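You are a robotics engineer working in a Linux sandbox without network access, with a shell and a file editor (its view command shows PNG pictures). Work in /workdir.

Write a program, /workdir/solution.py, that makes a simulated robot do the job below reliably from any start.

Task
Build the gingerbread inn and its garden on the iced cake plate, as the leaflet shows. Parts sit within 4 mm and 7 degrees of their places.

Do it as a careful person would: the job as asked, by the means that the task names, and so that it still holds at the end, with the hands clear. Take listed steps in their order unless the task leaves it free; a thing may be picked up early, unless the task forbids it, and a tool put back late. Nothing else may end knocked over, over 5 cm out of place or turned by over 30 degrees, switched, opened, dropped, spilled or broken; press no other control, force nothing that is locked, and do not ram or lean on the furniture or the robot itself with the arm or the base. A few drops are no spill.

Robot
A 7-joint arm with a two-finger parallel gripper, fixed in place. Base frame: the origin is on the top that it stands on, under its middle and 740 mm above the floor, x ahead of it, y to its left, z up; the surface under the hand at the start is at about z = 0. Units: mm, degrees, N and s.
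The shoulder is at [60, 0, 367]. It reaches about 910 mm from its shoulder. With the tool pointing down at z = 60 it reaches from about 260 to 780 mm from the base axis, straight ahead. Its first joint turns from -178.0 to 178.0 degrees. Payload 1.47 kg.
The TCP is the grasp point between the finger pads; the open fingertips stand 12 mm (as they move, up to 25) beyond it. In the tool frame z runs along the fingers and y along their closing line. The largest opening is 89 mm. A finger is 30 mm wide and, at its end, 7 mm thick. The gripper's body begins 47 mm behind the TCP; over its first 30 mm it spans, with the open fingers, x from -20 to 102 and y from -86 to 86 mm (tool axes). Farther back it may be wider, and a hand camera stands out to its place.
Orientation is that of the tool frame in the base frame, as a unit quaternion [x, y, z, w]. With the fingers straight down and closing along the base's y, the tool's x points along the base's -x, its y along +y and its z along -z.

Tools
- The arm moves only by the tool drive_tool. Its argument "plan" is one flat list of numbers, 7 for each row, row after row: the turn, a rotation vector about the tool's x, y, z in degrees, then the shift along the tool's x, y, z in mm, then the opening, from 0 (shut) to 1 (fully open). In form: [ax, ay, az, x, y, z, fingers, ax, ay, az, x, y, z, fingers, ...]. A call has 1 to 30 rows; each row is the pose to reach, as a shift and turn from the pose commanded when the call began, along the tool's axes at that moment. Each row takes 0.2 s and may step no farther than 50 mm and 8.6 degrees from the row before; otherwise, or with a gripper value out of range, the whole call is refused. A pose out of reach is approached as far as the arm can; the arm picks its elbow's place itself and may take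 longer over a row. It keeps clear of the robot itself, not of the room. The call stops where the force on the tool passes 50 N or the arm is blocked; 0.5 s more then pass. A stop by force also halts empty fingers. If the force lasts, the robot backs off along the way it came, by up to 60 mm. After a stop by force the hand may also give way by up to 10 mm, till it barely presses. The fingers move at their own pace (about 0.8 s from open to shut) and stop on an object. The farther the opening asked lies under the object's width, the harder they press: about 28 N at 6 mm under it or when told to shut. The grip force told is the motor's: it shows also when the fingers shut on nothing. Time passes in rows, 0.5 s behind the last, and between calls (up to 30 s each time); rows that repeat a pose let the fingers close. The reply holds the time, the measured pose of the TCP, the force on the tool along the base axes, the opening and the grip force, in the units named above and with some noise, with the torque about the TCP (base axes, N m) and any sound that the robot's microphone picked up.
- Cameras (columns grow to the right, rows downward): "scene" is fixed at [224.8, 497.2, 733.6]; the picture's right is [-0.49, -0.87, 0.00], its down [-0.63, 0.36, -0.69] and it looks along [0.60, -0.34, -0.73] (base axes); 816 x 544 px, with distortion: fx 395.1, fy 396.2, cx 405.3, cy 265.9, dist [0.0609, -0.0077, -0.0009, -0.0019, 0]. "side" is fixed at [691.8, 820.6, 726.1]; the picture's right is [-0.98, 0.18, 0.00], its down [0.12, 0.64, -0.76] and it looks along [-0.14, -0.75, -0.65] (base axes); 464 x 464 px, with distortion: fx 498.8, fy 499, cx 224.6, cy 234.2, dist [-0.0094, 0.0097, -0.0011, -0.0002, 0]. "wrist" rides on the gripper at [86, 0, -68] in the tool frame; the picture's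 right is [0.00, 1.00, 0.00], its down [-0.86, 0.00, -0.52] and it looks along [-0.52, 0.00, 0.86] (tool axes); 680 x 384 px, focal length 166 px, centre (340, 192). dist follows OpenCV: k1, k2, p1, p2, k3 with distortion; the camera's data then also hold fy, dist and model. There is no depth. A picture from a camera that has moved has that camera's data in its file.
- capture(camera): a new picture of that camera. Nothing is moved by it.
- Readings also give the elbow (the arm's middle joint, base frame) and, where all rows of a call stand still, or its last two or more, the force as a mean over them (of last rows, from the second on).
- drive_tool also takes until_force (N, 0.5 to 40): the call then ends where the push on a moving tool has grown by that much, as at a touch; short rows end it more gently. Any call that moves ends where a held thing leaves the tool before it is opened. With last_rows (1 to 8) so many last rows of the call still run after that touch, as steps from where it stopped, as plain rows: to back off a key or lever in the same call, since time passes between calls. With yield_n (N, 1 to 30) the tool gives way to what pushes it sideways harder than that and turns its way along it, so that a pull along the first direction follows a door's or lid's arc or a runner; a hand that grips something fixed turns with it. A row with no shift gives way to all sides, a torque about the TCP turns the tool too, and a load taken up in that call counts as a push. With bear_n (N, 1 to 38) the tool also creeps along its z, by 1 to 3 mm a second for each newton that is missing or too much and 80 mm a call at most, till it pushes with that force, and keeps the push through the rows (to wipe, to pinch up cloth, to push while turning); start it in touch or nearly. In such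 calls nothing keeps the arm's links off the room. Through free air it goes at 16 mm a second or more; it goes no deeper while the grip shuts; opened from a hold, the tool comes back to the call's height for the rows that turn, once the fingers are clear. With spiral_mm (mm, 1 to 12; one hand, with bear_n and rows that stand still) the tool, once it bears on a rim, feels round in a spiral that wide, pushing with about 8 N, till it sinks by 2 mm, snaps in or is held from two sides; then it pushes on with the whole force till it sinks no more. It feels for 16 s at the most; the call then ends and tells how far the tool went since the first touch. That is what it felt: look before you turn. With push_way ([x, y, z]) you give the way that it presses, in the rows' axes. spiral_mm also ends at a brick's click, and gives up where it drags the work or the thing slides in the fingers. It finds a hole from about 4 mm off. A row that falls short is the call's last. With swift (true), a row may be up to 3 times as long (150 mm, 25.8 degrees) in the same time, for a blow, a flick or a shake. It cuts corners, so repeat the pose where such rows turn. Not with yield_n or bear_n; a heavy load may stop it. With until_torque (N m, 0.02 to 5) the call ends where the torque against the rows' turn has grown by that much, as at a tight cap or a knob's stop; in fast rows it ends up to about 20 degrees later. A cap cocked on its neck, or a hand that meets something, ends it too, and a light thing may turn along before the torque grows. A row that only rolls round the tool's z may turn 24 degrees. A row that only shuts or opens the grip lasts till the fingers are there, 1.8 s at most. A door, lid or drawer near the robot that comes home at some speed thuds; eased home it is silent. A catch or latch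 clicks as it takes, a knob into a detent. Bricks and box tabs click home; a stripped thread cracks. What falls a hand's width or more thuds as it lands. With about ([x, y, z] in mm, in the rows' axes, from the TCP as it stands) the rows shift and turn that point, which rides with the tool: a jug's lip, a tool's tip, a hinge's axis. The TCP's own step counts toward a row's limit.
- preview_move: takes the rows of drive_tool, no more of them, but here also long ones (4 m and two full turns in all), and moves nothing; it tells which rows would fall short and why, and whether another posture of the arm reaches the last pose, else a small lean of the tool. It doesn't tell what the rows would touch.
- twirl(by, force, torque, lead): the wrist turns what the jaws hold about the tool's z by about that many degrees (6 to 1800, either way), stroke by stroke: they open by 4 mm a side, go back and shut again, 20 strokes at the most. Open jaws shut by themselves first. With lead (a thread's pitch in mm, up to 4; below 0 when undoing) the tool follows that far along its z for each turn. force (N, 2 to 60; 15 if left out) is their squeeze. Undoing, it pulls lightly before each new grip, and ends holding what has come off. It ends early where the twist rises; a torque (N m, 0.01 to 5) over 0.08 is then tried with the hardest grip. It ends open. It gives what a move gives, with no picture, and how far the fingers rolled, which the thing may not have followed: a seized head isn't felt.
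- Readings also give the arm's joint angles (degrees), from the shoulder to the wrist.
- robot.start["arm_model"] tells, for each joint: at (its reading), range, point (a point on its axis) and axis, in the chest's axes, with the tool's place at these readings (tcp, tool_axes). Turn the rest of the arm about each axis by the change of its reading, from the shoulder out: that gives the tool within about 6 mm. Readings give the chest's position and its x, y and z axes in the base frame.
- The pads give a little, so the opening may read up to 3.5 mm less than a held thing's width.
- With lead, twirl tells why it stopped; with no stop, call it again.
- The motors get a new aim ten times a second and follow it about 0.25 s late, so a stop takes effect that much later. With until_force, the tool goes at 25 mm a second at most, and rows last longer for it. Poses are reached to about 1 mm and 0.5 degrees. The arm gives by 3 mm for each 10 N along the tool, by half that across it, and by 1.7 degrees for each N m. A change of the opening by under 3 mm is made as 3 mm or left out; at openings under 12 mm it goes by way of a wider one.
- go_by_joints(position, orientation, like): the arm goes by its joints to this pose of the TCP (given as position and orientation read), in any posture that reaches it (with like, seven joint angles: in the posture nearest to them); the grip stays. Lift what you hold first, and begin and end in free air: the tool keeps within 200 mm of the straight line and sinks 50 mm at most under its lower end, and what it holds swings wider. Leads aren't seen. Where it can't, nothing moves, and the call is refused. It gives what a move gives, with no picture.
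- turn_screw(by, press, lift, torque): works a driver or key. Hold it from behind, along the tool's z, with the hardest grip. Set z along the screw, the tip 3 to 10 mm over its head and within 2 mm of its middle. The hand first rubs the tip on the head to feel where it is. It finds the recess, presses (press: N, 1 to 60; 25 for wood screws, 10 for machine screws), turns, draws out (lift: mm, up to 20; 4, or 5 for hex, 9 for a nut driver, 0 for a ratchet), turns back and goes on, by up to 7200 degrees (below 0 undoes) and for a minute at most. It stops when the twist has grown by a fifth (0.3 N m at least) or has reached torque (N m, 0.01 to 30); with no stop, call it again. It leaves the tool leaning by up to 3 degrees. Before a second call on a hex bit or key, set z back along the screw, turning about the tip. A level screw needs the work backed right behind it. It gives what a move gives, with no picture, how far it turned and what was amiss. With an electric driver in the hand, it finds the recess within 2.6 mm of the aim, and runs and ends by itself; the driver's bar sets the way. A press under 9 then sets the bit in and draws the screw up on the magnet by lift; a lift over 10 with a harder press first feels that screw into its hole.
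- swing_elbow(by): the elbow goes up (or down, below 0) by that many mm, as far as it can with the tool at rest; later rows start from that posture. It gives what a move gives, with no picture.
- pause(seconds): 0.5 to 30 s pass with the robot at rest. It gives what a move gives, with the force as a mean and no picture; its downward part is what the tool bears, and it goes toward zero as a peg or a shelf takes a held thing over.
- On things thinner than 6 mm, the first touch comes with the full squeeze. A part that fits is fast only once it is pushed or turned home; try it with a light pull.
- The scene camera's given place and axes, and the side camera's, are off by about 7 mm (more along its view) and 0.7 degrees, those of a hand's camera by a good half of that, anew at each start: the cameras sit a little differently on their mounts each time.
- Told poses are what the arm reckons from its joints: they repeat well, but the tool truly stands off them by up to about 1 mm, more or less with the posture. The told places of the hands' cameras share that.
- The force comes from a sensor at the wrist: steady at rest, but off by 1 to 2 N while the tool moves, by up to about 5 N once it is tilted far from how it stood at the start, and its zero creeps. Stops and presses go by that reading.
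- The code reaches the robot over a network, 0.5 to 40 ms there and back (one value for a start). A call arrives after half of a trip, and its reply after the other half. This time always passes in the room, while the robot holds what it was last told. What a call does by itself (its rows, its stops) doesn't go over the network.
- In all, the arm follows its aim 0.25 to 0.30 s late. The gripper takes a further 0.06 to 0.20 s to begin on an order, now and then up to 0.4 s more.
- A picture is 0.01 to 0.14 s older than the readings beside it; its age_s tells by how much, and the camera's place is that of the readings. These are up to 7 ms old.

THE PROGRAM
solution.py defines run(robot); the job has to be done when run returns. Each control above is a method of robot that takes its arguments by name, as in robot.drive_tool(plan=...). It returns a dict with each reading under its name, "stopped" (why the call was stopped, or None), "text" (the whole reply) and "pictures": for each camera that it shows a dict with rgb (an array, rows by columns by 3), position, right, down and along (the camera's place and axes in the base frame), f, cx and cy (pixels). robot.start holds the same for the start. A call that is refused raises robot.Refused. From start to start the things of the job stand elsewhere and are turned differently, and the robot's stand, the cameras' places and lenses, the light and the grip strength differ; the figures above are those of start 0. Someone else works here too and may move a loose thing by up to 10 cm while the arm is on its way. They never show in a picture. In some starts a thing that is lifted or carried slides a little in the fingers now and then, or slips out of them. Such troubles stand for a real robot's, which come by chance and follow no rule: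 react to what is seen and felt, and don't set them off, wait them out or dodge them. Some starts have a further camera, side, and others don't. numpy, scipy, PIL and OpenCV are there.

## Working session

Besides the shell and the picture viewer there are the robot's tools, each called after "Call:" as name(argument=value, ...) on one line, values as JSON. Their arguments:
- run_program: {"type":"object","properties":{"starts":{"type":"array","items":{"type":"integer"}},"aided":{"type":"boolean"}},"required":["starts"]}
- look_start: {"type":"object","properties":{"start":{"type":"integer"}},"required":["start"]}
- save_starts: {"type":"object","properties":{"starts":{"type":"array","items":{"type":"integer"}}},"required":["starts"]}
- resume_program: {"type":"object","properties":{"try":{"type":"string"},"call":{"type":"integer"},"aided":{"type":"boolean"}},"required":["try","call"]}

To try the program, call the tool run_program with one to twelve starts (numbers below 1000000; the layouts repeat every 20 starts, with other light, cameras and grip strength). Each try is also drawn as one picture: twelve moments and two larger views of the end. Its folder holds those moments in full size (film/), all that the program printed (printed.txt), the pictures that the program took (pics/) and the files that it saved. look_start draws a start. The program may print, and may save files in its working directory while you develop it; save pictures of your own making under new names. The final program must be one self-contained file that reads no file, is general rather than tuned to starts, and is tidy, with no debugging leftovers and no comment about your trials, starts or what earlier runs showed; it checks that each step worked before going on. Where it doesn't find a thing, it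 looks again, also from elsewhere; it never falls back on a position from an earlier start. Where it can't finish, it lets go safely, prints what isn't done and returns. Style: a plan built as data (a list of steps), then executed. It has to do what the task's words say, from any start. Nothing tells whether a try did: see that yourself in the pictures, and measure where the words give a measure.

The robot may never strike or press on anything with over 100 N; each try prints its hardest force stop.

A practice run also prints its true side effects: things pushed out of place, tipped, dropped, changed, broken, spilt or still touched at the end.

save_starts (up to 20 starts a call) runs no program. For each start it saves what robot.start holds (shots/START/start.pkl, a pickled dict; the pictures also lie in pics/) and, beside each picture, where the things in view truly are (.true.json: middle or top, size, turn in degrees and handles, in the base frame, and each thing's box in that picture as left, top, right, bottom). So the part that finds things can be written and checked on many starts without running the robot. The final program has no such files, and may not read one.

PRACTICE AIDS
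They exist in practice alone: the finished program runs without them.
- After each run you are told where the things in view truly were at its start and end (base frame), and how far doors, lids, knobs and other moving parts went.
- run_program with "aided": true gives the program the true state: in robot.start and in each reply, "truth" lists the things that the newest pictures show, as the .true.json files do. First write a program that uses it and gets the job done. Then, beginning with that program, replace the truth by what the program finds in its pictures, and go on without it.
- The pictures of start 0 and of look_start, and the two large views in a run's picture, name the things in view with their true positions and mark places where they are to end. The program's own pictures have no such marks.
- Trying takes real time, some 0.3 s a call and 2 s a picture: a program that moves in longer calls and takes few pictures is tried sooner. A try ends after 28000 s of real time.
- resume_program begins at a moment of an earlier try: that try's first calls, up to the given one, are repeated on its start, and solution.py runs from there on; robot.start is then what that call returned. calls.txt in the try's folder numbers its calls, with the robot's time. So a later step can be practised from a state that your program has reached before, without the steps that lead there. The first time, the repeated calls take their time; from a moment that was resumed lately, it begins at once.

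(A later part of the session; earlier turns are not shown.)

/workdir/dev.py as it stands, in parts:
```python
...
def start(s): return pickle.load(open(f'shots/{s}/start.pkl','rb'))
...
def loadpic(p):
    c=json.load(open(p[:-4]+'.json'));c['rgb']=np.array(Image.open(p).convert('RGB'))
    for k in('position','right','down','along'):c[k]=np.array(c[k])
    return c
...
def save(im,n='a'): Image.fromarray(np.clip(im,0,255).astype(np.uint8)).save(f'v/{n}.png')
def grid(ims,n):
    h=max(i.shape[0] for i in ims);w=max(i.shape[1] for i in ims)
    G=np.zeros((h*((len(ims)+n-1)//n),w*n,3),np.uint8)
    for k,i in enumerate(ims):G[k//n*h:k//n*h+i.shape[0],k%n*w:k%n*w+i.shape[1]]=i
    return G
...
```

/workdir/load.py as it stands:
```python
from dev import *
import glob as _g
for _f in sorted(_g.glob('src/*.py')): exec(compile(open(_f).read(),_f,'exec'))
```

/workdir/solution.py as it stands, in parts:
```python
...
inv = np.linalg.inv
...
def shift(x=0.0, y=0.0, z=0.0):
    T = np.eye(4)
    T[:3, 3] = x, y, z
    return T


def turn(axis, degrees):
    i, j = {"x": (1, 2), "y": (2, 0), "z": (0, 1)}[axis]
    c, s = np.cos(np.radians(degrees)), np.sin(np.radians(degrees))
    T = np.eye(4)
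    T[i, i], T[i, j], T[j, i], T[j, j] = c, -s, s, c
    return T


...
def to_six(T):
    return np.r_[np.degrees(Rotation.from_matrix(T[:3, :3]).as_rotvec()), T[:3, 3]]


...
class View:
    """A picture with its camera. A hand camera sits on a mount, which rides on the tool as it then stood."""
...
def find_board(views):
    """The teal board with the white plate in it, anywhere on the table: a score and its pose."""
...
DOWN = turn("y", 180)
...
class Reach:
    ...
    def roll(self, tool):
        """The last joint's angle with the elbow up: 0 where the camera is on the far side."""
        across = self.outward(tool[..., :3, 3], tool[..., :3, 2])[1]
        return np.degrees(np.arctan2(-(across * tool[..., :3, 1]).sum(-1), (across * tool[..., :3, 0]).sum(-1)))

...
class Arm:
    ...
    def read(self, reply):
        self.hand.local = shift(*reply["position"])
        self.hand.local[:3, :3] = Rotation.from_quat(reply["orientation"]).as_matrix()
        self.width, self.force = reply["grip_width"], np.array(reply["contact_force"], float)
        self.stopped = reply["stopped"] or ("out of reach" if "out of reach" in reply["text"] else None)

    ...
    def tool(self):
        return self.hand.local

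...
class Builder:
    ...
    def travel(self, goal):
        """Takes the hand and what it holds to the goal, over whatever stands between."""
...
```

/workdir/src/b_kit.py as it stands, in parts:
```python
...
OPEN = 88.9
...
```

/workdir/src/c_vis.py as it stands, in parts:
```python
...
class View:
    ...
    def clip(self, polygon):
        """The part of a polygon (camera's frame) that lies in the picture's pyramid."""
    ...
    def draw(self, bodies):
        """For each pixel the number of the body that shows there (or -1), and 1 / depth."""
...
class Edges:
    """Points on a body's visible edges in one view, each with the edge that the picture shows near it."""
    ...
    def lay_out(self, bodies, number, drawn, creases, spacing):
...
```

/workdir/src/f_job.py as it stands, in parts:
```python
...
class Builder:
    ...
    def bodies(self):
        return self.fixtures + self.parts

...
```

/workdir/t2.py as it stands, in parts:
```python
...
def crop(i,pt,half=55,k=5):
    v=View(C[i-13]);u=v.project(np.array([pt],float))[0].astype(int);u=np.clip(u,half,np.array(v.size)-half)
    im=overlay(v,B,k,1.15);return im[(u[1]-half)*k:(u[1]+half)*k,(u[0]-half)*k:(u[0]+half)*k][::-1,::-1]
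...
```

```bash
cd /workdir && cut -c1-330 runs/005_start3/log.txt | head -70; ls runs/005_start3/pics; head -c 1500 runs/005_start3/calls.txt
```

```text
[  0    0.0] survey
[  1    6.1]     drive n25  at [  0.  -29.8 260.1] F [-0.2  0.  -0.2] w 88.8 g 0.1 J7 0.1  mean force: [-0.09, -0.03, -0.07]
[  2    6.1]   fit0 board [ 0.   0.  -0.7  1.6  1.7 -1.2] (248, 299) | plate [ 0.   0.  -0.6  3.5  1.3 -0.3] (190, 191) 0.3s
[  3   12.1]     drive n25  at [  0.6 -29.4 150.2] F [-0.1 -0.1 -0.1] w 88.8 g 0.1 J7 -117.0  mean force: [-0.06, -0.04, -0.02]
[  5   16.1]     drive n17  at [  0.1 -30.8 149.7] F [0. 0. 0.] w 88.8 g 0.1 J7 -67.9  mean force: [-0.02, 0.0, 0.04]
[  7   20.0]     drive n16  at [ -0.  -29.4 129.7] F [0.1 0.2 0.1] w 88.8 g 0.1 J7 -4.6  mean force: [0.11, 0.05, -0.14]
[  9   24.1]     drive n17  at [ -0.5 -30.6 150.4] F [-0.3 -0.  -0.1] w 88.8 g 0.2 J7 45.8  mean force: [-0.14, -0.02, -0.08]
[ 11   28.0]     drive n16  at [ -0.5 -29.9 149.4] F [-0.1 -0.2 -0.1] w 88.8 g 0.1 J7 108.5  mean force: [-0.06, -0.07, -0.23]
[ 12   28.0]   fit1 board [ 0.2  0.  -0.2  2.9  2.7 -0.3] (883, 1102) | plate [ 0.1  0.  -0.2 -0.2  2.9  0.1] (1294, 1326) | mount [ 0.1 -0.2  0.1 -0.3  3.4  1.3]  | view [ 0.   0.1  0.  -0.1  0.3 -0.5]  | view [-0.  -0.1 -0.  -0.2 -0.   0.3]  | view [-0.1 -0.   0.   0.1 -0.2 -0. ]  | view [-0.1  0.   0.   0.1 -0.1 -0.1]  | view
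[ 12   28.0] pick wall#0 c0 tool[ 0.  -0.   0.  -0.   0.  65.6]
[ 13   35.4]     drive n16  at [-278.5 -166.4  123.6] F [-0.   0.1 -0.2] w 50.0 g 0.1 J7 71.4  mean force: [-0.03, -0.09, -0.26]
[ 14   35.4]   fit2 board [ 0.   0.1  0.1  0.1 -1.6  0.3] (214, 228) | wall#0 [-0.  -0.  -0.1  0.3 -0.3  0.1] (108, 110) 0.2s
[ 15   37.0]     drive n4  at [-278.4 -167.7  104. ] F [ 0.  -0.  -0.2] w 21.9 g 0.0 J7 70.0  mean force: [0.09, -0.08, -0.34]
[ 16   38.1]     drive n3  at [-278.2 -168.5  103.7] F [-0.1 -0.2 -0.3] w 21.9 g 0.0 J7 70.0  
[ 17   39.3]     drive n3  at [-278.4 -167.6  103.7] F [-0.3 -0.1 -0.2] w 21.9 g 0.0 J7 70.0  
[ 18   40.4]     drive n3  at [-278.5 -167.4  104.7] F [-0.   0.1 -0.2] w 21.9 g 0.0 J7 69.5  
[ 19   42.6]     drive n8 {'until_force': 5} at [-278.5 -168.5   78.4] F [-0.1  0.1 -0.1] w 21.9 g 0.1 J7 68.8  
[ 20   43.8]     drive n3  at [-278.5 -168.7   78.7] F [-0.2 -0.  -0. ] w 21.9 g 0.0 J7 67.9  
[ 21   44.9]     drive n3  at [-278.1 -167.5   79.6] F [-0.2 -0.1 -0.3] w 21.9 g 0.0 J7 68.4  
[ 22   46.1]     drive n3  at [-278.1 -168.1   78.2] F [-0.2 -0.1 -0.1] w 21.9 g 0.0 J7 67.9  
[ 23   47.6]     drive n3  at [-278.2 -168.1   78.1] F [ 0.  -0.3 -0.2] w 7.6 g 27.6 J7 67.9  mean force: [-0.06, -0.14, -0.12]
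[ 24   49.4]     drive n6  at [-278.2 -167.6  107.9] F [-0.   0.1 -0.6] w 7.6 g 27.8 J7 69.9  mean force: [-0.02, -0.03, -0.63]
[ 25   49.4]   fit3 board [ 0.1 -0.  -0.1  0.   0.4 -0.3] (192, 201) | wall#0 [-0.1 -0.4 -0.2  1.2  0.1 -0.2] (65, 71) 0.2s
[ 25   49.4] put wall#0 wall@[55.  35.5] c0 tool[ 0.  -0.   0.  -0.   0.  65.6]
[ 26   54.7]     drive n22  at [ 53.8  35.5 123.4] F [ 0.  -0.1 -0.7] w 7.6 g 27.7 J7 40.0  mean force: [0.11, -0.27, -0.7]
[ 27   54.7]   fit4 plate [-0.  -0.1  0.  -0.8  0.1  0.1] (273, 273) | wall#0 [ 0.1 -0.9 -0.1  0.7  0.1 -0.7] (62, 68) 0.3s
[ 28   56.6]     drive n5  at [ 54.7  35.6 108.8] F [-0.1 -0.1 -0.5] w 7.6 g 28.0 J7 41.1  mean force: [-0.14, -0.12, -0.62]
[ 29   56.6]   fit5 plate [ 0. -0. -0.  0. -0.  0.] (289, 290) | wall#0 [ 0.  -0.2 -0.   0.2  0.  -0.1] (58, 68) 0.3s
[ 30   58.0]     drive n3  at [ 55.2  35.  107.5] F [-0.1 -0.2 -0.6] w 7.6 g 27.8 J7 41.5  
[ 31   59.2]     drive n3  at [ 55.3  35.  107.5] F [ 0.  -0.2 -0.7] w 7.6 g 28.1 J7 41.5  
[ 32   60.4]     drive n3  at [ 55.1  35.1 108.4] F [ 0.  -0.1 -0.8] w 7.6 g 27.5 J7 41.5  
[ 33   62.5]     drive n8 {'until_force': 5} at [55.7 36.  98.8] F [-0.6  0.8  0.3] w 7.6 g 27.9 J7 40.0 stopped in row 8: the force on the tool changed by as much as was asked; the commanded pose now lies on the row's line, as far along as the tool got stopped in row 8: the force on the tool changed by as much as was asked; the
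[ 33   62.5] !! TROUBLE in put the part didn't go home (stopped in row 8: the force on the tool changed by as much as was asked; the commanded pose now lies on the row's line, as far along as the tool got)
[ 33   62.5] Traceback (most recent call last):
  File "solution.py", line 1169, in run
    try: _run(_Robot(robot))
         ~~~~^^^^^^^^^^^^^^^
  File "solution.py", line 1112, in run
    builder.put(part, step, grip)
    ~~~~~~~~~~~^^^^^^^^^^^^^^^^^^
  File "solution.py", line 1158, in g
    try: return f(self, *a, **k)
                ~^^^^^^^^^^^^^^^
  File "solution.py", line 1086, in put
    self.expect(apart(arm.tool, goal())[0] < 2.5, "the part didn't go home")
    ~~~~~~~~~~~^^^^^^^^^^^^^^^^^^^^^^^^^^^^^^^^^^^^^^^^^^^^^^^^^^^^^^^^^^^^^
  File "solution.py", line 1016, in expect
    raise Trouble(otherwise + (f" ({self.arm.stopped})" if self.arm.stopped else ""))
<run_path>.Trouble: the part didn't go home (stopped in row 8: the force on the tool changed by as much as was asked; the commanded pose now lies on the row's line, as far along as the tool got)

[ 33   62.5] END plate [   0.    -0.    -0.8  324.7 -347.7   -0.2]
000_scene.json
000_scene.png
000_side.json
000_side.png
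000_wrist.json
000_wrist.png
003_wrist.json
003_wrist.png
006_wrist.json
006_wrist.png
008_wrist.json
008_wrist.png
011_wrist.json
011_wrist.png
013_wrist.json
013_wrist.png
016_wrist.json
016_wrist.png
019_wrist.json
019_wrist.png
032_wrist.json
032_wrist.png
035_wrist.json
035_wrist.png
037_wrist.json
037_wrist.png
1 6.1 s drive_tool
2 6.1 s capture
3 12.1 s drive_tool
4 12.1 s capture
5 16.1 s drive_tool
6 16.2 s capture
7 20.0 s drive_tool
8 20.1 s capture
9 24.1 s drive_tool
10 24.2 s capture
11 28.0 s drive_tool
12 28.1 s capture
13 35.4 s drive_tool
14 35.4 s capture
15 37.0 s drive_tool
16 38.1 s drive_tool
17 39.3 s drive_tool
18 40.4 s drive_tool
19 42.6 s drive_tool
20 43.8 s drive_tool
21 44.9 s drive_tool
22 46.1 s drive_tool
23 47.6 s drive_tool
24 49.4 s drive_tool
25 49.4 s capture
26 54.7 s drive_tool
27 54.7 s capture
28 56.6 s drive_tool
29 56.6 s capture
30 58.0 s drive_tool
31 59.2 s drive_tool
32 60.4 s drive_tool
33 62.5 s drive_tool
```

```bash
cd /workdir && cat > x2.py <<'E'

def run(robot):
    np.set_printoptions(precision=2, suppress=True, linewidth=200)
    f=open('log.txt','w')
    b=Builder(robot);arm=b.arm
    pictures = robot.start["pictures"]
    score, pose = find_board([View(p, arm.mount if name == "wrist" else None) for name, p in pictures.items()])
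    b.board.local=b.plate.local=pose
    for where,yaw in (((55,35,150),90),((200,-120,150),0)):
        G=pose@shift(*where)@turn('z',yaw)@DOWN
        if abs(b.reach.roll(G))>120: G=G@turn('z',180)
        b.travel(G)
        T0=arm.tool.copy();cmd=np.eye(4)
        def step(d,n=1,hold=0,tag='',**k):
            nonlocal cmd
            rows=[[0,0,0,*(np.array(d,float)*(i+1)/n),1] for i in range(n)]
            rows+=[rows[-1]]*hold
            r=robot.drive_tool(plan=np.ravel(rows).tolist(),**k);arm.read(r);cmd=cmd@shift(*d)
            e=to_six(inv(T0)@arm.tool)
            print(tag,'cmd',cmd[:3,3],'err',e[3:]-cmd[:3,3],e[:3],'J',r['joint angles'],file=f)
        for i in range(4): step((0,0,0),tag='hold')
        for i in range(2):
            r=robot.pause(seconds=2);arm.read(r);print('pause',to_six(inv(T0)@arm.tool)[3:],file=f)
        for i in range(6): step((0,.3,0),tag='+y')
        for i in range(8): step((0,-.3,0),tag='-y')
        for i in range(4): step((.5,0,0),hold=2,tag='+x')
        for i in range(6): step((-.5,0,0),hold=2,tag='-x')
        for i in range(8): step((0,0,4),n=2,tag='+z')
        for i in range(3): step((0,0,0),tag='hold')
        for i in range(4): step((0,0,-8),n=2,tag='-z')
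        for i in range(4): step((0,0,8),n=4,tag='+z guard',until_force=5)
E
cat src/*.py x2.py > solution.py
```

```text
(no output)
```

Call:
run_program(starts=[3], aided=true)

```text
start 3: the program ran to its end; ended at 109 s after 100 calls; force stops 0; side effects: none; picture: runs/006_start3/film.png
truly, at the start (base frame, mm): iced cake plate middle [325.0, -348.0, 29.0], turned 0.0 degrees; gingerbread side wall middle [45.0, -460.0, 44.0], turned 0.0 degrees; gingerbread gable middle [46.0, -252.0, 77.0], turned 0.0 degrees; gingerbread roof middle [45.0, -356.0, 62.0], turned 0.0 degrees; split fir biscuit middle [551.0, -308.0, 52.0], turned 0.0 degrees; pointed fir biscuit middle [551.0, -256.0, 60.0], turned 0.0 degrees; gingerbread fence middle [560.0, -360.0, 32.0], turned 0.0 degrees; gingerbread side wall middle [44.0, -512.0, 44.0], turned 0.0 degrees; gingerbread gable middle [46.0, -304.0, 77.0], turned 0.0 degrees; gingerbread roof middle [45.0, -408.0, 62.0], turned 0.0 degrees; split fir biscuit middle [651.0, -309.0, 52.0], turned 0.0 degrees; pointed fir biscuit middle [651.0, -257.0, 60.0], turned 0.0 degrees; gingerbread fence middle [560.0, -412.0, 32.0], turned 0.0 degrees; gingerbread sign middle [660.0, -375.0, 45.0], turned 0.0 degrees; short peppermint stick middle [409.0, -518.0, 44.0], turned 0.0 degrees; short peppermint stick middle [464.0, -519.0, 44.0], turned 0.0 degrees
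truly, at the end (base frame, mm): iced cake plate middle [325.0, -348.0, 29.0], turned 0.0 degrees; gingerbread side wall middle [45.0, -460.0, 44.0], turned 0.0 degrees; gingerbread gable middle [46.0, -252.0, 77.0], turned 0.0 degrees; gingerbread roof middle [45.0, -356.0, 62.0], turned 0.0 degrees; split fir biscuit middle [551.0, -308.0, 52.0], turned 0.0 degrees; pointed fir biscuit middle [551.0, -256.0, 60.0], turned 0.0 degrees; gingerbread fence middle [560.0, -360.0, 32.0], turned 0.0 degrees; gingerbread side wall middle [44.0, -512.0, 44.0], turned 0.0 degrees; gingerbread gable middle [46.0, -304.0, 77.0], turned 0.0 degrees; gingerbread roof middle [45.0, -408.0, 62.0], turned 0.0 degrees; split fir biscuit middle [651.0, -309.0, 52.0], turned 0.0 degrees; pointed fir biscuit middle [651.0, -257.0, 60.0], turned 0.0 degrees; gingerbread fence middle [560.0, -412.0, 32.0], turned 0.0 degrees; gingerbread sign middle [660.0, -375.0, 45.0], turned 0.0 degrees; short peppermint stick middle [409.0, -518.0, 44.0], turned 0.0 degrees; short peppermint stick middle [464.0, -519.0, 44.0], turned 0.0 degrees
```

```bash
cd /workdir && cat runs/006_start3/log.txt
```

```text
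hold cmd [0. 0. 0.] err [0. 0. 0.] [-0. -0. -0.] J [-54.5, 13.6, 9.5, 133.1, -4.3, 33.7, 48.5]
hold cmd [0. 0. 0.] err [-0.  -0.   0.1] [-0. -0. -0.] J [-54.5, 13.6, 9.5, 133.1, -4.3, 33.7, 48.5]
hold cmd [0. 0. 0.] err [-0.  -0.   0.1] [-0. -0. -0.] J [-54.5, 13.6, 9.5, 133.1, -4.3, 33.7, 48.5]
hold cmd [0. 0. 0.] err [-0.  -0.   0.1] [-0. -0. -0.] J [-54.5, 13.6, 9.5, 133.1, -4.3, 33.7, 48.5]
pause [-0.  -0.   0.1]
pause [0. 0. 0.]
+y cmd [0.  0.3 0. ] err [ 0.  -0.3  0. ] [-0. -0. -0.] J [-54.5, 13.6, 9.5, 133.1, -4.3, 33.7, 48.5]
+y cmd [0.  0.6 0. ] err [0.4 0.4 0.1] [-0. -0. -0.] J [-54.6, 13.5, 9.4, 133.2, -4.2, 33.7, 48.3]
+y cmd [0.  0.9 0. ] err [ 0.3 -0.   0.1] [-0. -0. -0.] J [-54.5, 13.5, 9.4, 133.2, -4.2, 33.7, 48.4]
+y cmd [0.  1.2 0. ] err [ 0.3 -0.3  0.1] [-0. -0. -0.] J [-54.5, 13.5, 9.4, 133.2, -4.2, 33.7, 48.4]
+y cmd [0.  1.5 0. ] err [0.61 0.6  0.11] [-0. -0. -0.] J [-54.6, 13.4, 9.4, 133.3, -4.2, 33.6, 48.2]
+y cmd [0.  1.8 0. ] err [0.51 0.2  0.11] [-0. -0. -0.] J [-54.6, 13.4, 9.4, 133.3, -4.2, 33.6, 48.2]
-y cmd [0.  1.5 0. ] err [0.51 0.5  0.11] [-0. -0. -0.] J [-54.6, 13.4, 9.4, 133.3, -4.2, 33.6, 48.2]
-y cmd [0.  1.2 0. ] err [0.51 0.9  0.11] [-0. -0. -0.] J [-54.6, 13.4, 9.4, 133.3, -4.2, 33.6, 48.2]
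-y cmd [0.  0.9 0. ] err [0.4  0.2  0.21] [-0. -0. -0.] J [-54.5, 13.5, 9.4, 133.2, -4.2, 33.7, 48.4]
-y cmd [0.  0.6 0. ] err [0.4  0.6  0.21] [-0. -0. -0.] J [-54.5, 13.5, 9.4, 133.2, -4.2, 33.6, 48.3]
-y cmd [0.  0.3 0. ] err [0.4  0.9  0.11] [-0. -0. -0.] J [-54.5, 13.5, 9.4, 133.2, -4.2, 33.6, 48.3]
-y cmd [ 0. -0.  0.] err [0.2 0.1 0.3] [-0. -0. -0.] J [-54.4, 13.6, 9.4, 133.0, -4.3, 33.7, 48.5]
-y cmd [ 0.  -0.3  0. ] err [0.3 0.5 0.3] [-0. -0. -0.] J [-54.4, 13.6, 9.4, 133.0, -4.3, 33.7, 48.5]
-y cmd [ 0.  -0.6  0. ] err [0.3 0.8 0.2] [-0. -0. -0.] J [-54.4, 13.6, 9.4, 133.0, -4.3, 33.7, 48.5]
+x cmd [ 0.5 -0.6  0. ] err [0.7 0.5 0.1] [-0. -0. -0.] J [-54.5, 13.7, 9.4, 132.9, -4.3, 33.7, 48.4]
+x cmd [ 1.  -0.6  0. ] err [0.2 0.5 0.1] [-0. -0. -0.] J [-54.5, 13.7, 9.4, 132.9, -4.3, 33.7, 48.4]
+x cmd [ 1.5 -0.6  0. ] err [0.7  0.19 0.1 ] [-0. -0. -0.] J [-54.5, 13.8, 9.3, 132.7, -4.3, 33.8, 48.3]
+x cmd [ 2.  -0.6  0. ] err [0.2  0.09 0.  ] [-0. -0. -0.] J [-54.5, 13.8, 9.3, 132.7, -4.3, 33.8, 48.3]
-x cmd [ 1.5 -0.6  0. ] err [0.7  0.19 0.  ] [-0. -0. -0.] J [-54.5, 13.8, 9.3, 132.7, -4.3, 33.8, 48.3]
-x cmd [ 1.  -0.6  0. ] err [0.2 0.5 0.3] [-0. -0. -0.] J [-54.4, 13.7, 9.3, 132.9, -4.3, 33.7, 48.4]
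-x cmd [ 0.5 -0.6  0. ] err [0.7  0.49 0.4 ] [-0. -0. -0.] J [-54.4, 13.7, 9.3, 132.9, -4.3, 33.7, 48.4]
-x cmd [ 0.  -0.6  0. ] err [0.1 0.7 0.1] [-0. -0. -0.] J [-54.4, 13.6, 9.4, 133.0, -4.3, 33.7, 48.5]
-x cmd [-0.5 -0.6  0. ] err [0.6 0.7 0.2] [-0. -0. -0.] J [-54.4, 13.6, 9.4, 133.0, -4.2, 33.7, 48.5]
-x cmd [-1.  -0.6  0. ] err [-0.   -0.3   0.29] [-0. -0. -0.] J [-54.3, 13.6, 9.4, 133.1, -4.3, 33.6, 48.6]
+z cmd [-1.  -0.6  4. ] err [-0.11  0.29 -0.  ] [ 0.08 -0.08 -0.  ] J [-54.2, 14.1, 9.3, 133.2, -4.4, 33.1, 48.7]
+z cmd [-1.  -0.6  8. ] err [ 0.09 -0.33  0.69] [-0. -0. -0.] J [-54.0, 14.8, 9.1, 133.2, -4.6, 32.3, 48.9]
+z cmd [-1.  -0.6 12. ] err [0.48 0.55 0.4 ] [-0. -0. -0.] J [-54.0, 15.3, 9.0, 133.3, -4.8, 31.8, 48.9]
+z cmd [-1.  -0.6 16. ] err [0.28 0.43 0.1 ] [-0. -0. -0.] J [-53.9, 15.8, 8.8, 133.3, -5.0, 31.2, 49.1]
+z cmd [-1.  -0.6 20. ] err [0.27 0.51 0.8 ] [-0. -0. -0.] J [-53.8, 16.5, 8.7, 133.4, -5.2, 30.4, 49.2]
+z cmd [-1.  -0.6 24. ] err [ 0.37  0.3  -0.1 ] [-0. -0. -0.] J [-53.7, 17.0, 8.5, 133.3, -5.3, 30.0, 49.3]
+z cmd [-1.  -0.6 28. ] err [0.26 0.58 1.1 ] [ 0.08 -0.08 -0.  ] J [-53.5, 17.8, 8.3, 133.4, -5.6, 29.2, 49.5]
+z cmd [-1.  -0.6 32. ] err [ 0.65  0.17 -0.  ] [-0. -0. -0.] J [-53.4, 18.3, 8.2, 133.3, -5.7, 28.7, 49.6]
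hold cmd [-1.  -0.6 32. ] err [0.55 0.16 0.2 ] [-0. -0. -0.] J [-53.4, 18.3, 8.2, 133.3, -5.7, 28.7, 49.6]
hold cmd [-1.  -0.6 32. ] err [0.55 0.16 0.2 ] [-0. -0. -0.] J [-53.4, 18.3, 8.2, 133.3, -5.7, 28.7, 49.6]
hold cmd [-1.  -0.6 32. ] err [0.55 0.16 0.2 ] [-0. -0. -0.] J [-53.4, 18.3, 8.2, 133.3, -5.7, 28.7, 49.6]
-z cmd [-1.  -0.6 24. ] err [ 0.46  0.1  -0.1 ] [ 0.16 -0.    0.  ] J [-53.5, 17.0, 8.4, 133.4, -5.2, 29.9, 49.3]
-z cmd [-1.  -0.6 16. ] err [0.48 0.23 0.2 ] [-0. -0. -0.] J [-53.6, 15.8, 8.5, 133.3, -4.8, 31.2, 49.0]
-z cmd [-1.  -0.6  8. ] err [ 0.59 -0.04  0.6 ] [ 0.16 -0.    0.  ] J [-53.6, 14.8, 8.6, 133.2, -4.4, 32.3, 48.7]
-z cmd [-1.  -0.6  0. ] err [0.5 0.2 0.1] [ 0.16 -0.    0.  ] J [-53.6, 13.5, 8.7, 133.1, -4.0, 33.6, 48.3]
+z guard cmd [-1.  -0.6  8. ] err [ 0.59 -0.03  0.1 ] [-0. -0. -0.] J [-53.4, 14.7, 8.5, 133.2, -4.3, 32.5, 48.6]
+z guard cmd [-1.  -0.6 16. ] err [0.47 0.03 0.9 ] [ 0.08 -0.08 -0.  ] J [-53.2, 16.0, 8.2, 133.2, -4.7, 31.1, 48.9]
+z guard cmd [-1.  -0.6 24. ] err [ 0.57  0.3  -0.  ] [-0. -0. -0.] J [-53.0, 17.1, 7.9, 133.3, -5.0, 30.0, 49.1]
+z guard cmd [-1.  -0.6 32. ] err [ 0.15 -0.44  0.39] [-0. -0. -0.] J [-55.3, 18.5, 10.1, 133.3, -7.0, 28.8, 50.6]
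hold cmd [0. 0. 0.] err [ 0.  -0.1 -0. ] [-0. -0. -0.] J [-61.3, 51.3, 23.6, 74.2, -21.5, 58.6, -34.7]
hold cmd [0. 0. 0.] err [ 0.  -0.1 -0. ] [-0. -0. -0.] J [-61.3, 51.3, 23.6, 74.2, -21.5, 58.6, -34.7]
hold cmd [0. 0. 0.] err [ 0.  -0.1 -0. ] [-0. -0. -0.] J [-61.3, 51.3, 23.6, 74.2, -21.5, 58.6, -34.7]
hold cmd [0. 0. 0.] err [ 0.  -0.1 -0. ] [-0. -0. -0.] J [-61.3, 51.3, 23.6, 74.2, -21.5, 58.6, -34.7]
pause [ 0.  -0.1 -0. ]
pause [ 0.1 -0.1 -0. ]
+y cmd [0.  0.3 0. ] err [ 0.1 -0.4 -0. ] [-0. -0. -0.] J [-61.3, 51.3, 23.6, 74.2, -21.5, 58.6, -34.7]
+y cmd [0.  0.6 0. ] err [0.3 0.4 0.3] [-0. -0. -0.] J [-61.3, 51.5, 23.5, 73.9, -21.4, 58.7, -34.8]
+y cmd [0.  0.9 0. ] err [0.2 0.1 0.3] [-0. -0. -0.] J [-61.3, 51.5, 23.5, 73.9, -21.5, 58.7, -34.8]
+y cmd [0.  1.2 0. ] err [ 0.2 -0.2  0.3] [-0. -0. -0.] J [-61.3, 51.5, 23.5, 73.9, -21.5, 58.7, -34.8]
+y cmd [0.  1.5 0. ] err [0.5  0.3  0.41] [0.11 0.   0.  ] J [-61.3, 51.6, 23.5, 73.6, -21.4, 58.9, -34.9]
+y cmd [0.  1.8 0. ] err [0.5  0.1  0.21] [-0. -0. -0.] J [-61.3, 51.6, 23.5, 73.6, -21.4, 58.9, -34.9]
-y cmd [0.  1.5 0. ] err [0.5  0.4  0.21] [-0. -0. -0.] J [-61.3, 51.6, 23.5, 73.6, -21.4, 58.9, -34.9]
-y cmd [0.  1.2 0. ] err [0.5  0.7  0.21] [-0. -0. -0.] J [-61.3, 51.6, 23.5, 73.6, -21.4, 58.9, -34.9]
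-y cmd [0.  0.9 0. ] err [0.3 0.2 0.1] [-0. -0. -0.] J [-61.3, 51.4, 23.5, 73.9, -21.4, 58.7, -34.8]
-y cmd [0.  0.6 0. ] err [0.3 0.4 0.3] [-0. -0. -0.] J [-61.3, 51.5, 23.5, 73.9, -21.4, 58.7, -34.8]
-y cmd [0.  0.3 0. ] err [0.3 0.7 0.3] [-0. -0. -0.] J [-61.3, 51.5, 23.5, 73.9, -21.4, 58.7, -34.8]
-y cmd [ 0. -0.  0.] err [ 0.1 -0.2  0.4] [-0. -0. -0.] J [-61.3, 51.3, 23.5, 74.3, -21.4, 58.6, -34.7]
-y cmd [ 0.  -0.3  0. ] err [0.2 0.2 0.4] [-0. -0. -0.] J [-61.3, 51.3, 23.5, 74.2, -21.4, 58.6, -34.7]
-y cmd [ 0.  -0.6  0. ] err [0.2 0.4 0.4] [-0. -0. -0.] J [-61.3, 51.3, 23.5, 74.2, -21.4, 58.6, -34.7]
+x cmd [ 0.5 -0.6  0. ] err [0.7 0.2 0.3] [-0. -0. -0.] J [-61.2, 51.4, 23.5, 74.0, -21.4, 58.7, -34.7]
+x cmd [ 1.  -0.6  0. ] err [0.2 0.2 0.3] [-0. -0. -0.] J [-61.2, 51.4, 23.5, 74.0, -21.4, 58.7, -34.7]
+x cmd [ 1.5 -0.6  0. ] err [0.7 0.4 0.3] [-0. -0. -0.] J [-61.0, 51.5, 23.5, 73.8, -21.4, 58.8, -34.6]
+x cmd [ 2.  -0.6  0. ] err [0.2 0.4 0.2] [-0. -0. -0.] J [-61.1, 51.5, 23.5, 73.8, -21.4, 58.8, -34.6]
-x cmd [ 1.5 -0.6  0. ] err [0.7 0.4 0.2] [-0. -0. -0.] J [-61.1, 51.5, 23.5, 73.8, -21.4, 58.8, -34.6]
-x cmd [ 1.  -0.6  0. ] err [0.2 0.6 0.3] [-0. -0. -0.] J [-61.2, 51.4, 23.5, 74.0, -21.4, 58.7, -34.7]
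-x cmd [ 0.5 -0.6  0. ] err [0.7 0.6 0.3] [-0. -0. -0.] J [-61.2, 51.4, 23.5, 74.0, -21.4, 58.7, -34.7]
-x cmd [ 0.  -0.6  0. ] err [0.2 0.6 0.3] [-0. -0. -0.] J [-61.3, 51.3, 23.5, 74.2, -21.4, 58.6, -34.7]
-x cmd [-0.5 -0.6  0. ] err [0.7 0.6 0.3] [-0. -0. -0.] J [-61.3, 51.3, 23.5, 74.2, -21.4, 58.6, -34.7]
-x cmd [-1.  -0.6  0. ] err [ 0.7 -0.1 -0.4] [-0. -0. -0.] J [-61.3, 51.0, 23.5, 74.5, -21.4, 58.5, -34.7]
+z cmd [-1.  -0.6  4. ] err [ 0.69 -0.12 -0.  ] [0.11 0.   0.  ] J [-61.2, 51.5, 23.4, 74.5, -21.5, 58.1, -34.6]
+z cmd [-1.  -0.6  8. ] err [-0.22  0.06  0.3 ] [0.11 0.   0.  ] J [-61.3, 51.7, 23.2, 74.8, -21.5, 57.6, -34.6]
+z cmd [-1.  -0.6 12. ] err [ 0.08  0.15 -0.5 ] [0.11 0.   0.  ] J [-61.2, 52.1, 23.1, 74.7, -21.6, 57.3, -34.6]
+z cmd [-1.  -0.6 16. ] err [-0.03 -0.16 -0.4 ] [-0. -0. -0.] J [-61.1, 52.4, 23.0, 74.8, -21.7, 56.8, -34.5]
+z cmd [-1.  -0.6 20. ] err [ 0.26 -0.08 -0.2 ] [0.11 0.   0.  ] J [-61.0, 52.7, 22.8, 74.9, -21.8, 56.4, -34.5]
+z cmd [-1.  -0.6 24. ] err [ 0.35 -0.2  -0.2 ] [-0. -0. -0.] J [-60.9, 53.1, 22.7, 74.9, -21.9, 56.0, -34.4]
+z cmd [-1.  -0.6 28. ] err [ 0.45 -0.01 -0.5 ] [-0. -0. -0.] J [-60.9, 53.5, 22.5, 74.9, -21.9, 55.7, -34.4]
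+z cmd [-1.  -0.6 32. ] err [ 0.24 -0.13 -0.1 ] [0.11 0.   0.  ] J [-60.8, 53.9, 22.4, 74.9, -22.0, 55.2, -34.3]
hold cmd [-1.  -0.6 32. ] err [ 0.24 -0.13 -0.4 ] [-0. -0. -0.] J [-60.8, 53.8, 22.4, 74.9, -22.0, 55.2, -34.3]
hold cmd [-1.  -0.6 32. ] err [ 0.24 -0.13 -0.3 ] [-0. -0. -0.] J [-60.8, 53.9, 22.4, 74.9, -22.0, 55.2, -34.3]
hold cmd [-1.  -0.6 32. ] err [ 0.24 -0.13 -0.3 ] [-0. -0. -0.] J [-60.8, 53.9, 22.4, 74.9, -22.0, 55.2, -34.3]
-z cmd [-1.  -0.6 24. ] err [ 0.35 -0.2  -0.1 ] [-0. -0. -0.] J [-60.9, 53.1, 22.5, 74.8, -21.7, 56.0, -34.5]
-z cmd [-1.  -0.6 16. ] err [ 0.57 -0.16 -0.3 ] [-0. -0. -0.] J [-60.9, 52.4, 22.7, 74.8, -21.4, 56.8, -34.6]
-z cmd [-1.  -0.6  8. ] err [ 0.69 -0.03 -0.6 ] [-0. -0. -0.] J [-61.0, 51.6, 22.8, 74.7, -21.1, 57.5, -34.8]
-z cmd [-1.  -0.6  0. ] err [ 0.8  0.2 -0.3] [-0. -0. -0.] J [-61.0, 51.0, 23.0, 74.5, -20.9, 58.4, -35.0]
+z guard cmd [-1.  -0.6  8. ] err [ 0.18 -0.04  0.6 ] [0.11 0.   0.  ] J [-60.9, 51.7, 22.7, 74.8, -21.0, 57.5, -34.9]
+z guard cmd [-1.  -0.6 16. ] err [-0.03  0.14 -0.4 ] [-0. -0. -0.] J [-60.8, 52.3, 22.4, 74.8, -21.2, 56.8, -34.8]
+z guard cmd [-1.  -0.6 24. ] err [ 1.05  0.21 -0.3 ] [-0. -0. -0.] J [-60.5, 53.1, 22.1, 74.7, -21.3, 56.0, -34.7]
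+z guard cmd [-1.  -0.6 32. ] err [-0.06  0.47  0.1 ] [0.11 0.   0.  ] J [-60.5, 53.9, 21.8, 74.8, -21.5, 55.2, -34.7]
```

```bash
cd /workdir && cat > rp.py <<'E'
from load import *
import sys
class FakeRobot:
    def __init__(s): s.start=start(0)
def frames(b): return dict(board=b.board, plate=b.plate, mount=b.arm.mount, hand=b.arm.hand, **{f"{p.name}#{i}": p for i, p in enumerate(b.parts)})
class Run:
    def __init__(s,name):
        s.dir=glob.glob(f'runs/{name}*')[0];s.adj=pickle.load(open(s.dir+'/adj.pkl','rb')) if os.path.exists(s.dir+'/adj.pkl') else []
        calls=[int(l.split()[0]) for l in open(s.dir+'/calls.txt') if 'capture' in l]
        pics=[p for p in sorted(glob.glob(s.dir+'/pics/*.png'),key=lambda p:int(os.path.basename(p).split('_')[0])) if not os.path.basename(p).startswith('000')]
        s.pics=dict(zip(calls,pics));s.b=Builder(FakeRobot());s.F=frames(s.b)
    def set(s,state):
        for k,(L,par) in state.items(): s.F[k].local=L.copy();s.F[k].parent=s.F[par] if par else None
    def view(s,call,cam='wrist',opening=OPEN):
        return View(loadpic(s.pics[call] if call else s.dir+f'/pics/000_{cam}.png'),s.b.arm.mount if cam=='wrist' else None,opening)
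    def load(s,n,when='after'):
        a=s.adj[n];s.set(a[when]);V=[]
        for (call,cam,op,car),car2 in zip(a['views'],a['carriers']):
            v=s.view(call,cam,op);v.carrier.local=(car if when=='before' else car2).copy();V.append(v)
        return V
def overlay(v,B,k=2,gain=1.0,reach=2,crop=None,hand=True):
    B=B+v.hand;dr=v.draw(B);im=cv2.resize(np.clip(v.rgb*gain,0,255).astype(np.uint8),None,fx=k,fy=k,interpolation=cv2.INTER_CUBIC)
    for i in np.unique(dr[0][dr[0]>=0]):
        b=B[i]
        if b.name=='table' or b.stuff=='other' or (b.name=='hand' and not hand):continue
        e=Edges.__new__(Edges);e.view=v;e.body=b
        if e.lay_out(B,i,dr,True,3.):
            for u in e.uv: cv2.circle(im,(int((u[0]+.5)*k),int((u[1]+.5)*k)),k//4,(255,0,255) if b.stuff in('icing','mint','red') else (0,255,255),-1)
    if crop: im=im[crop[1]*k:crop[3]*k,crop[0]*k:crop[2]*k]
    return im
if __name__=='__main__':
    R=Run(sys.argv[1]);ims=[]
    for n in sys.argv[2:]:
        for v in R.load(int(n)): ims.append(overlay(v,R.b.bodies(),crop=(100,0,580,330)))
    save(grid(ims,2))
E
python3 rp.py 005 2 3 4 5
python3 - <<'E'
import sys;sys.path.insert(0,'/workdir')
from dev import *
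a=[np.array(Image.open(p).convert('RGB')).astype(float) for p in ('runs/002_start3/pics/000_wrist.png','runs/005_start3/pics/000_wrist.png','shots/3/pics/000_wrist.png')]
print(abs(a[0]-a[1]).mean(),abs(a[0]-a[2]).mean())
E
```

```text
0.0 0.0
```

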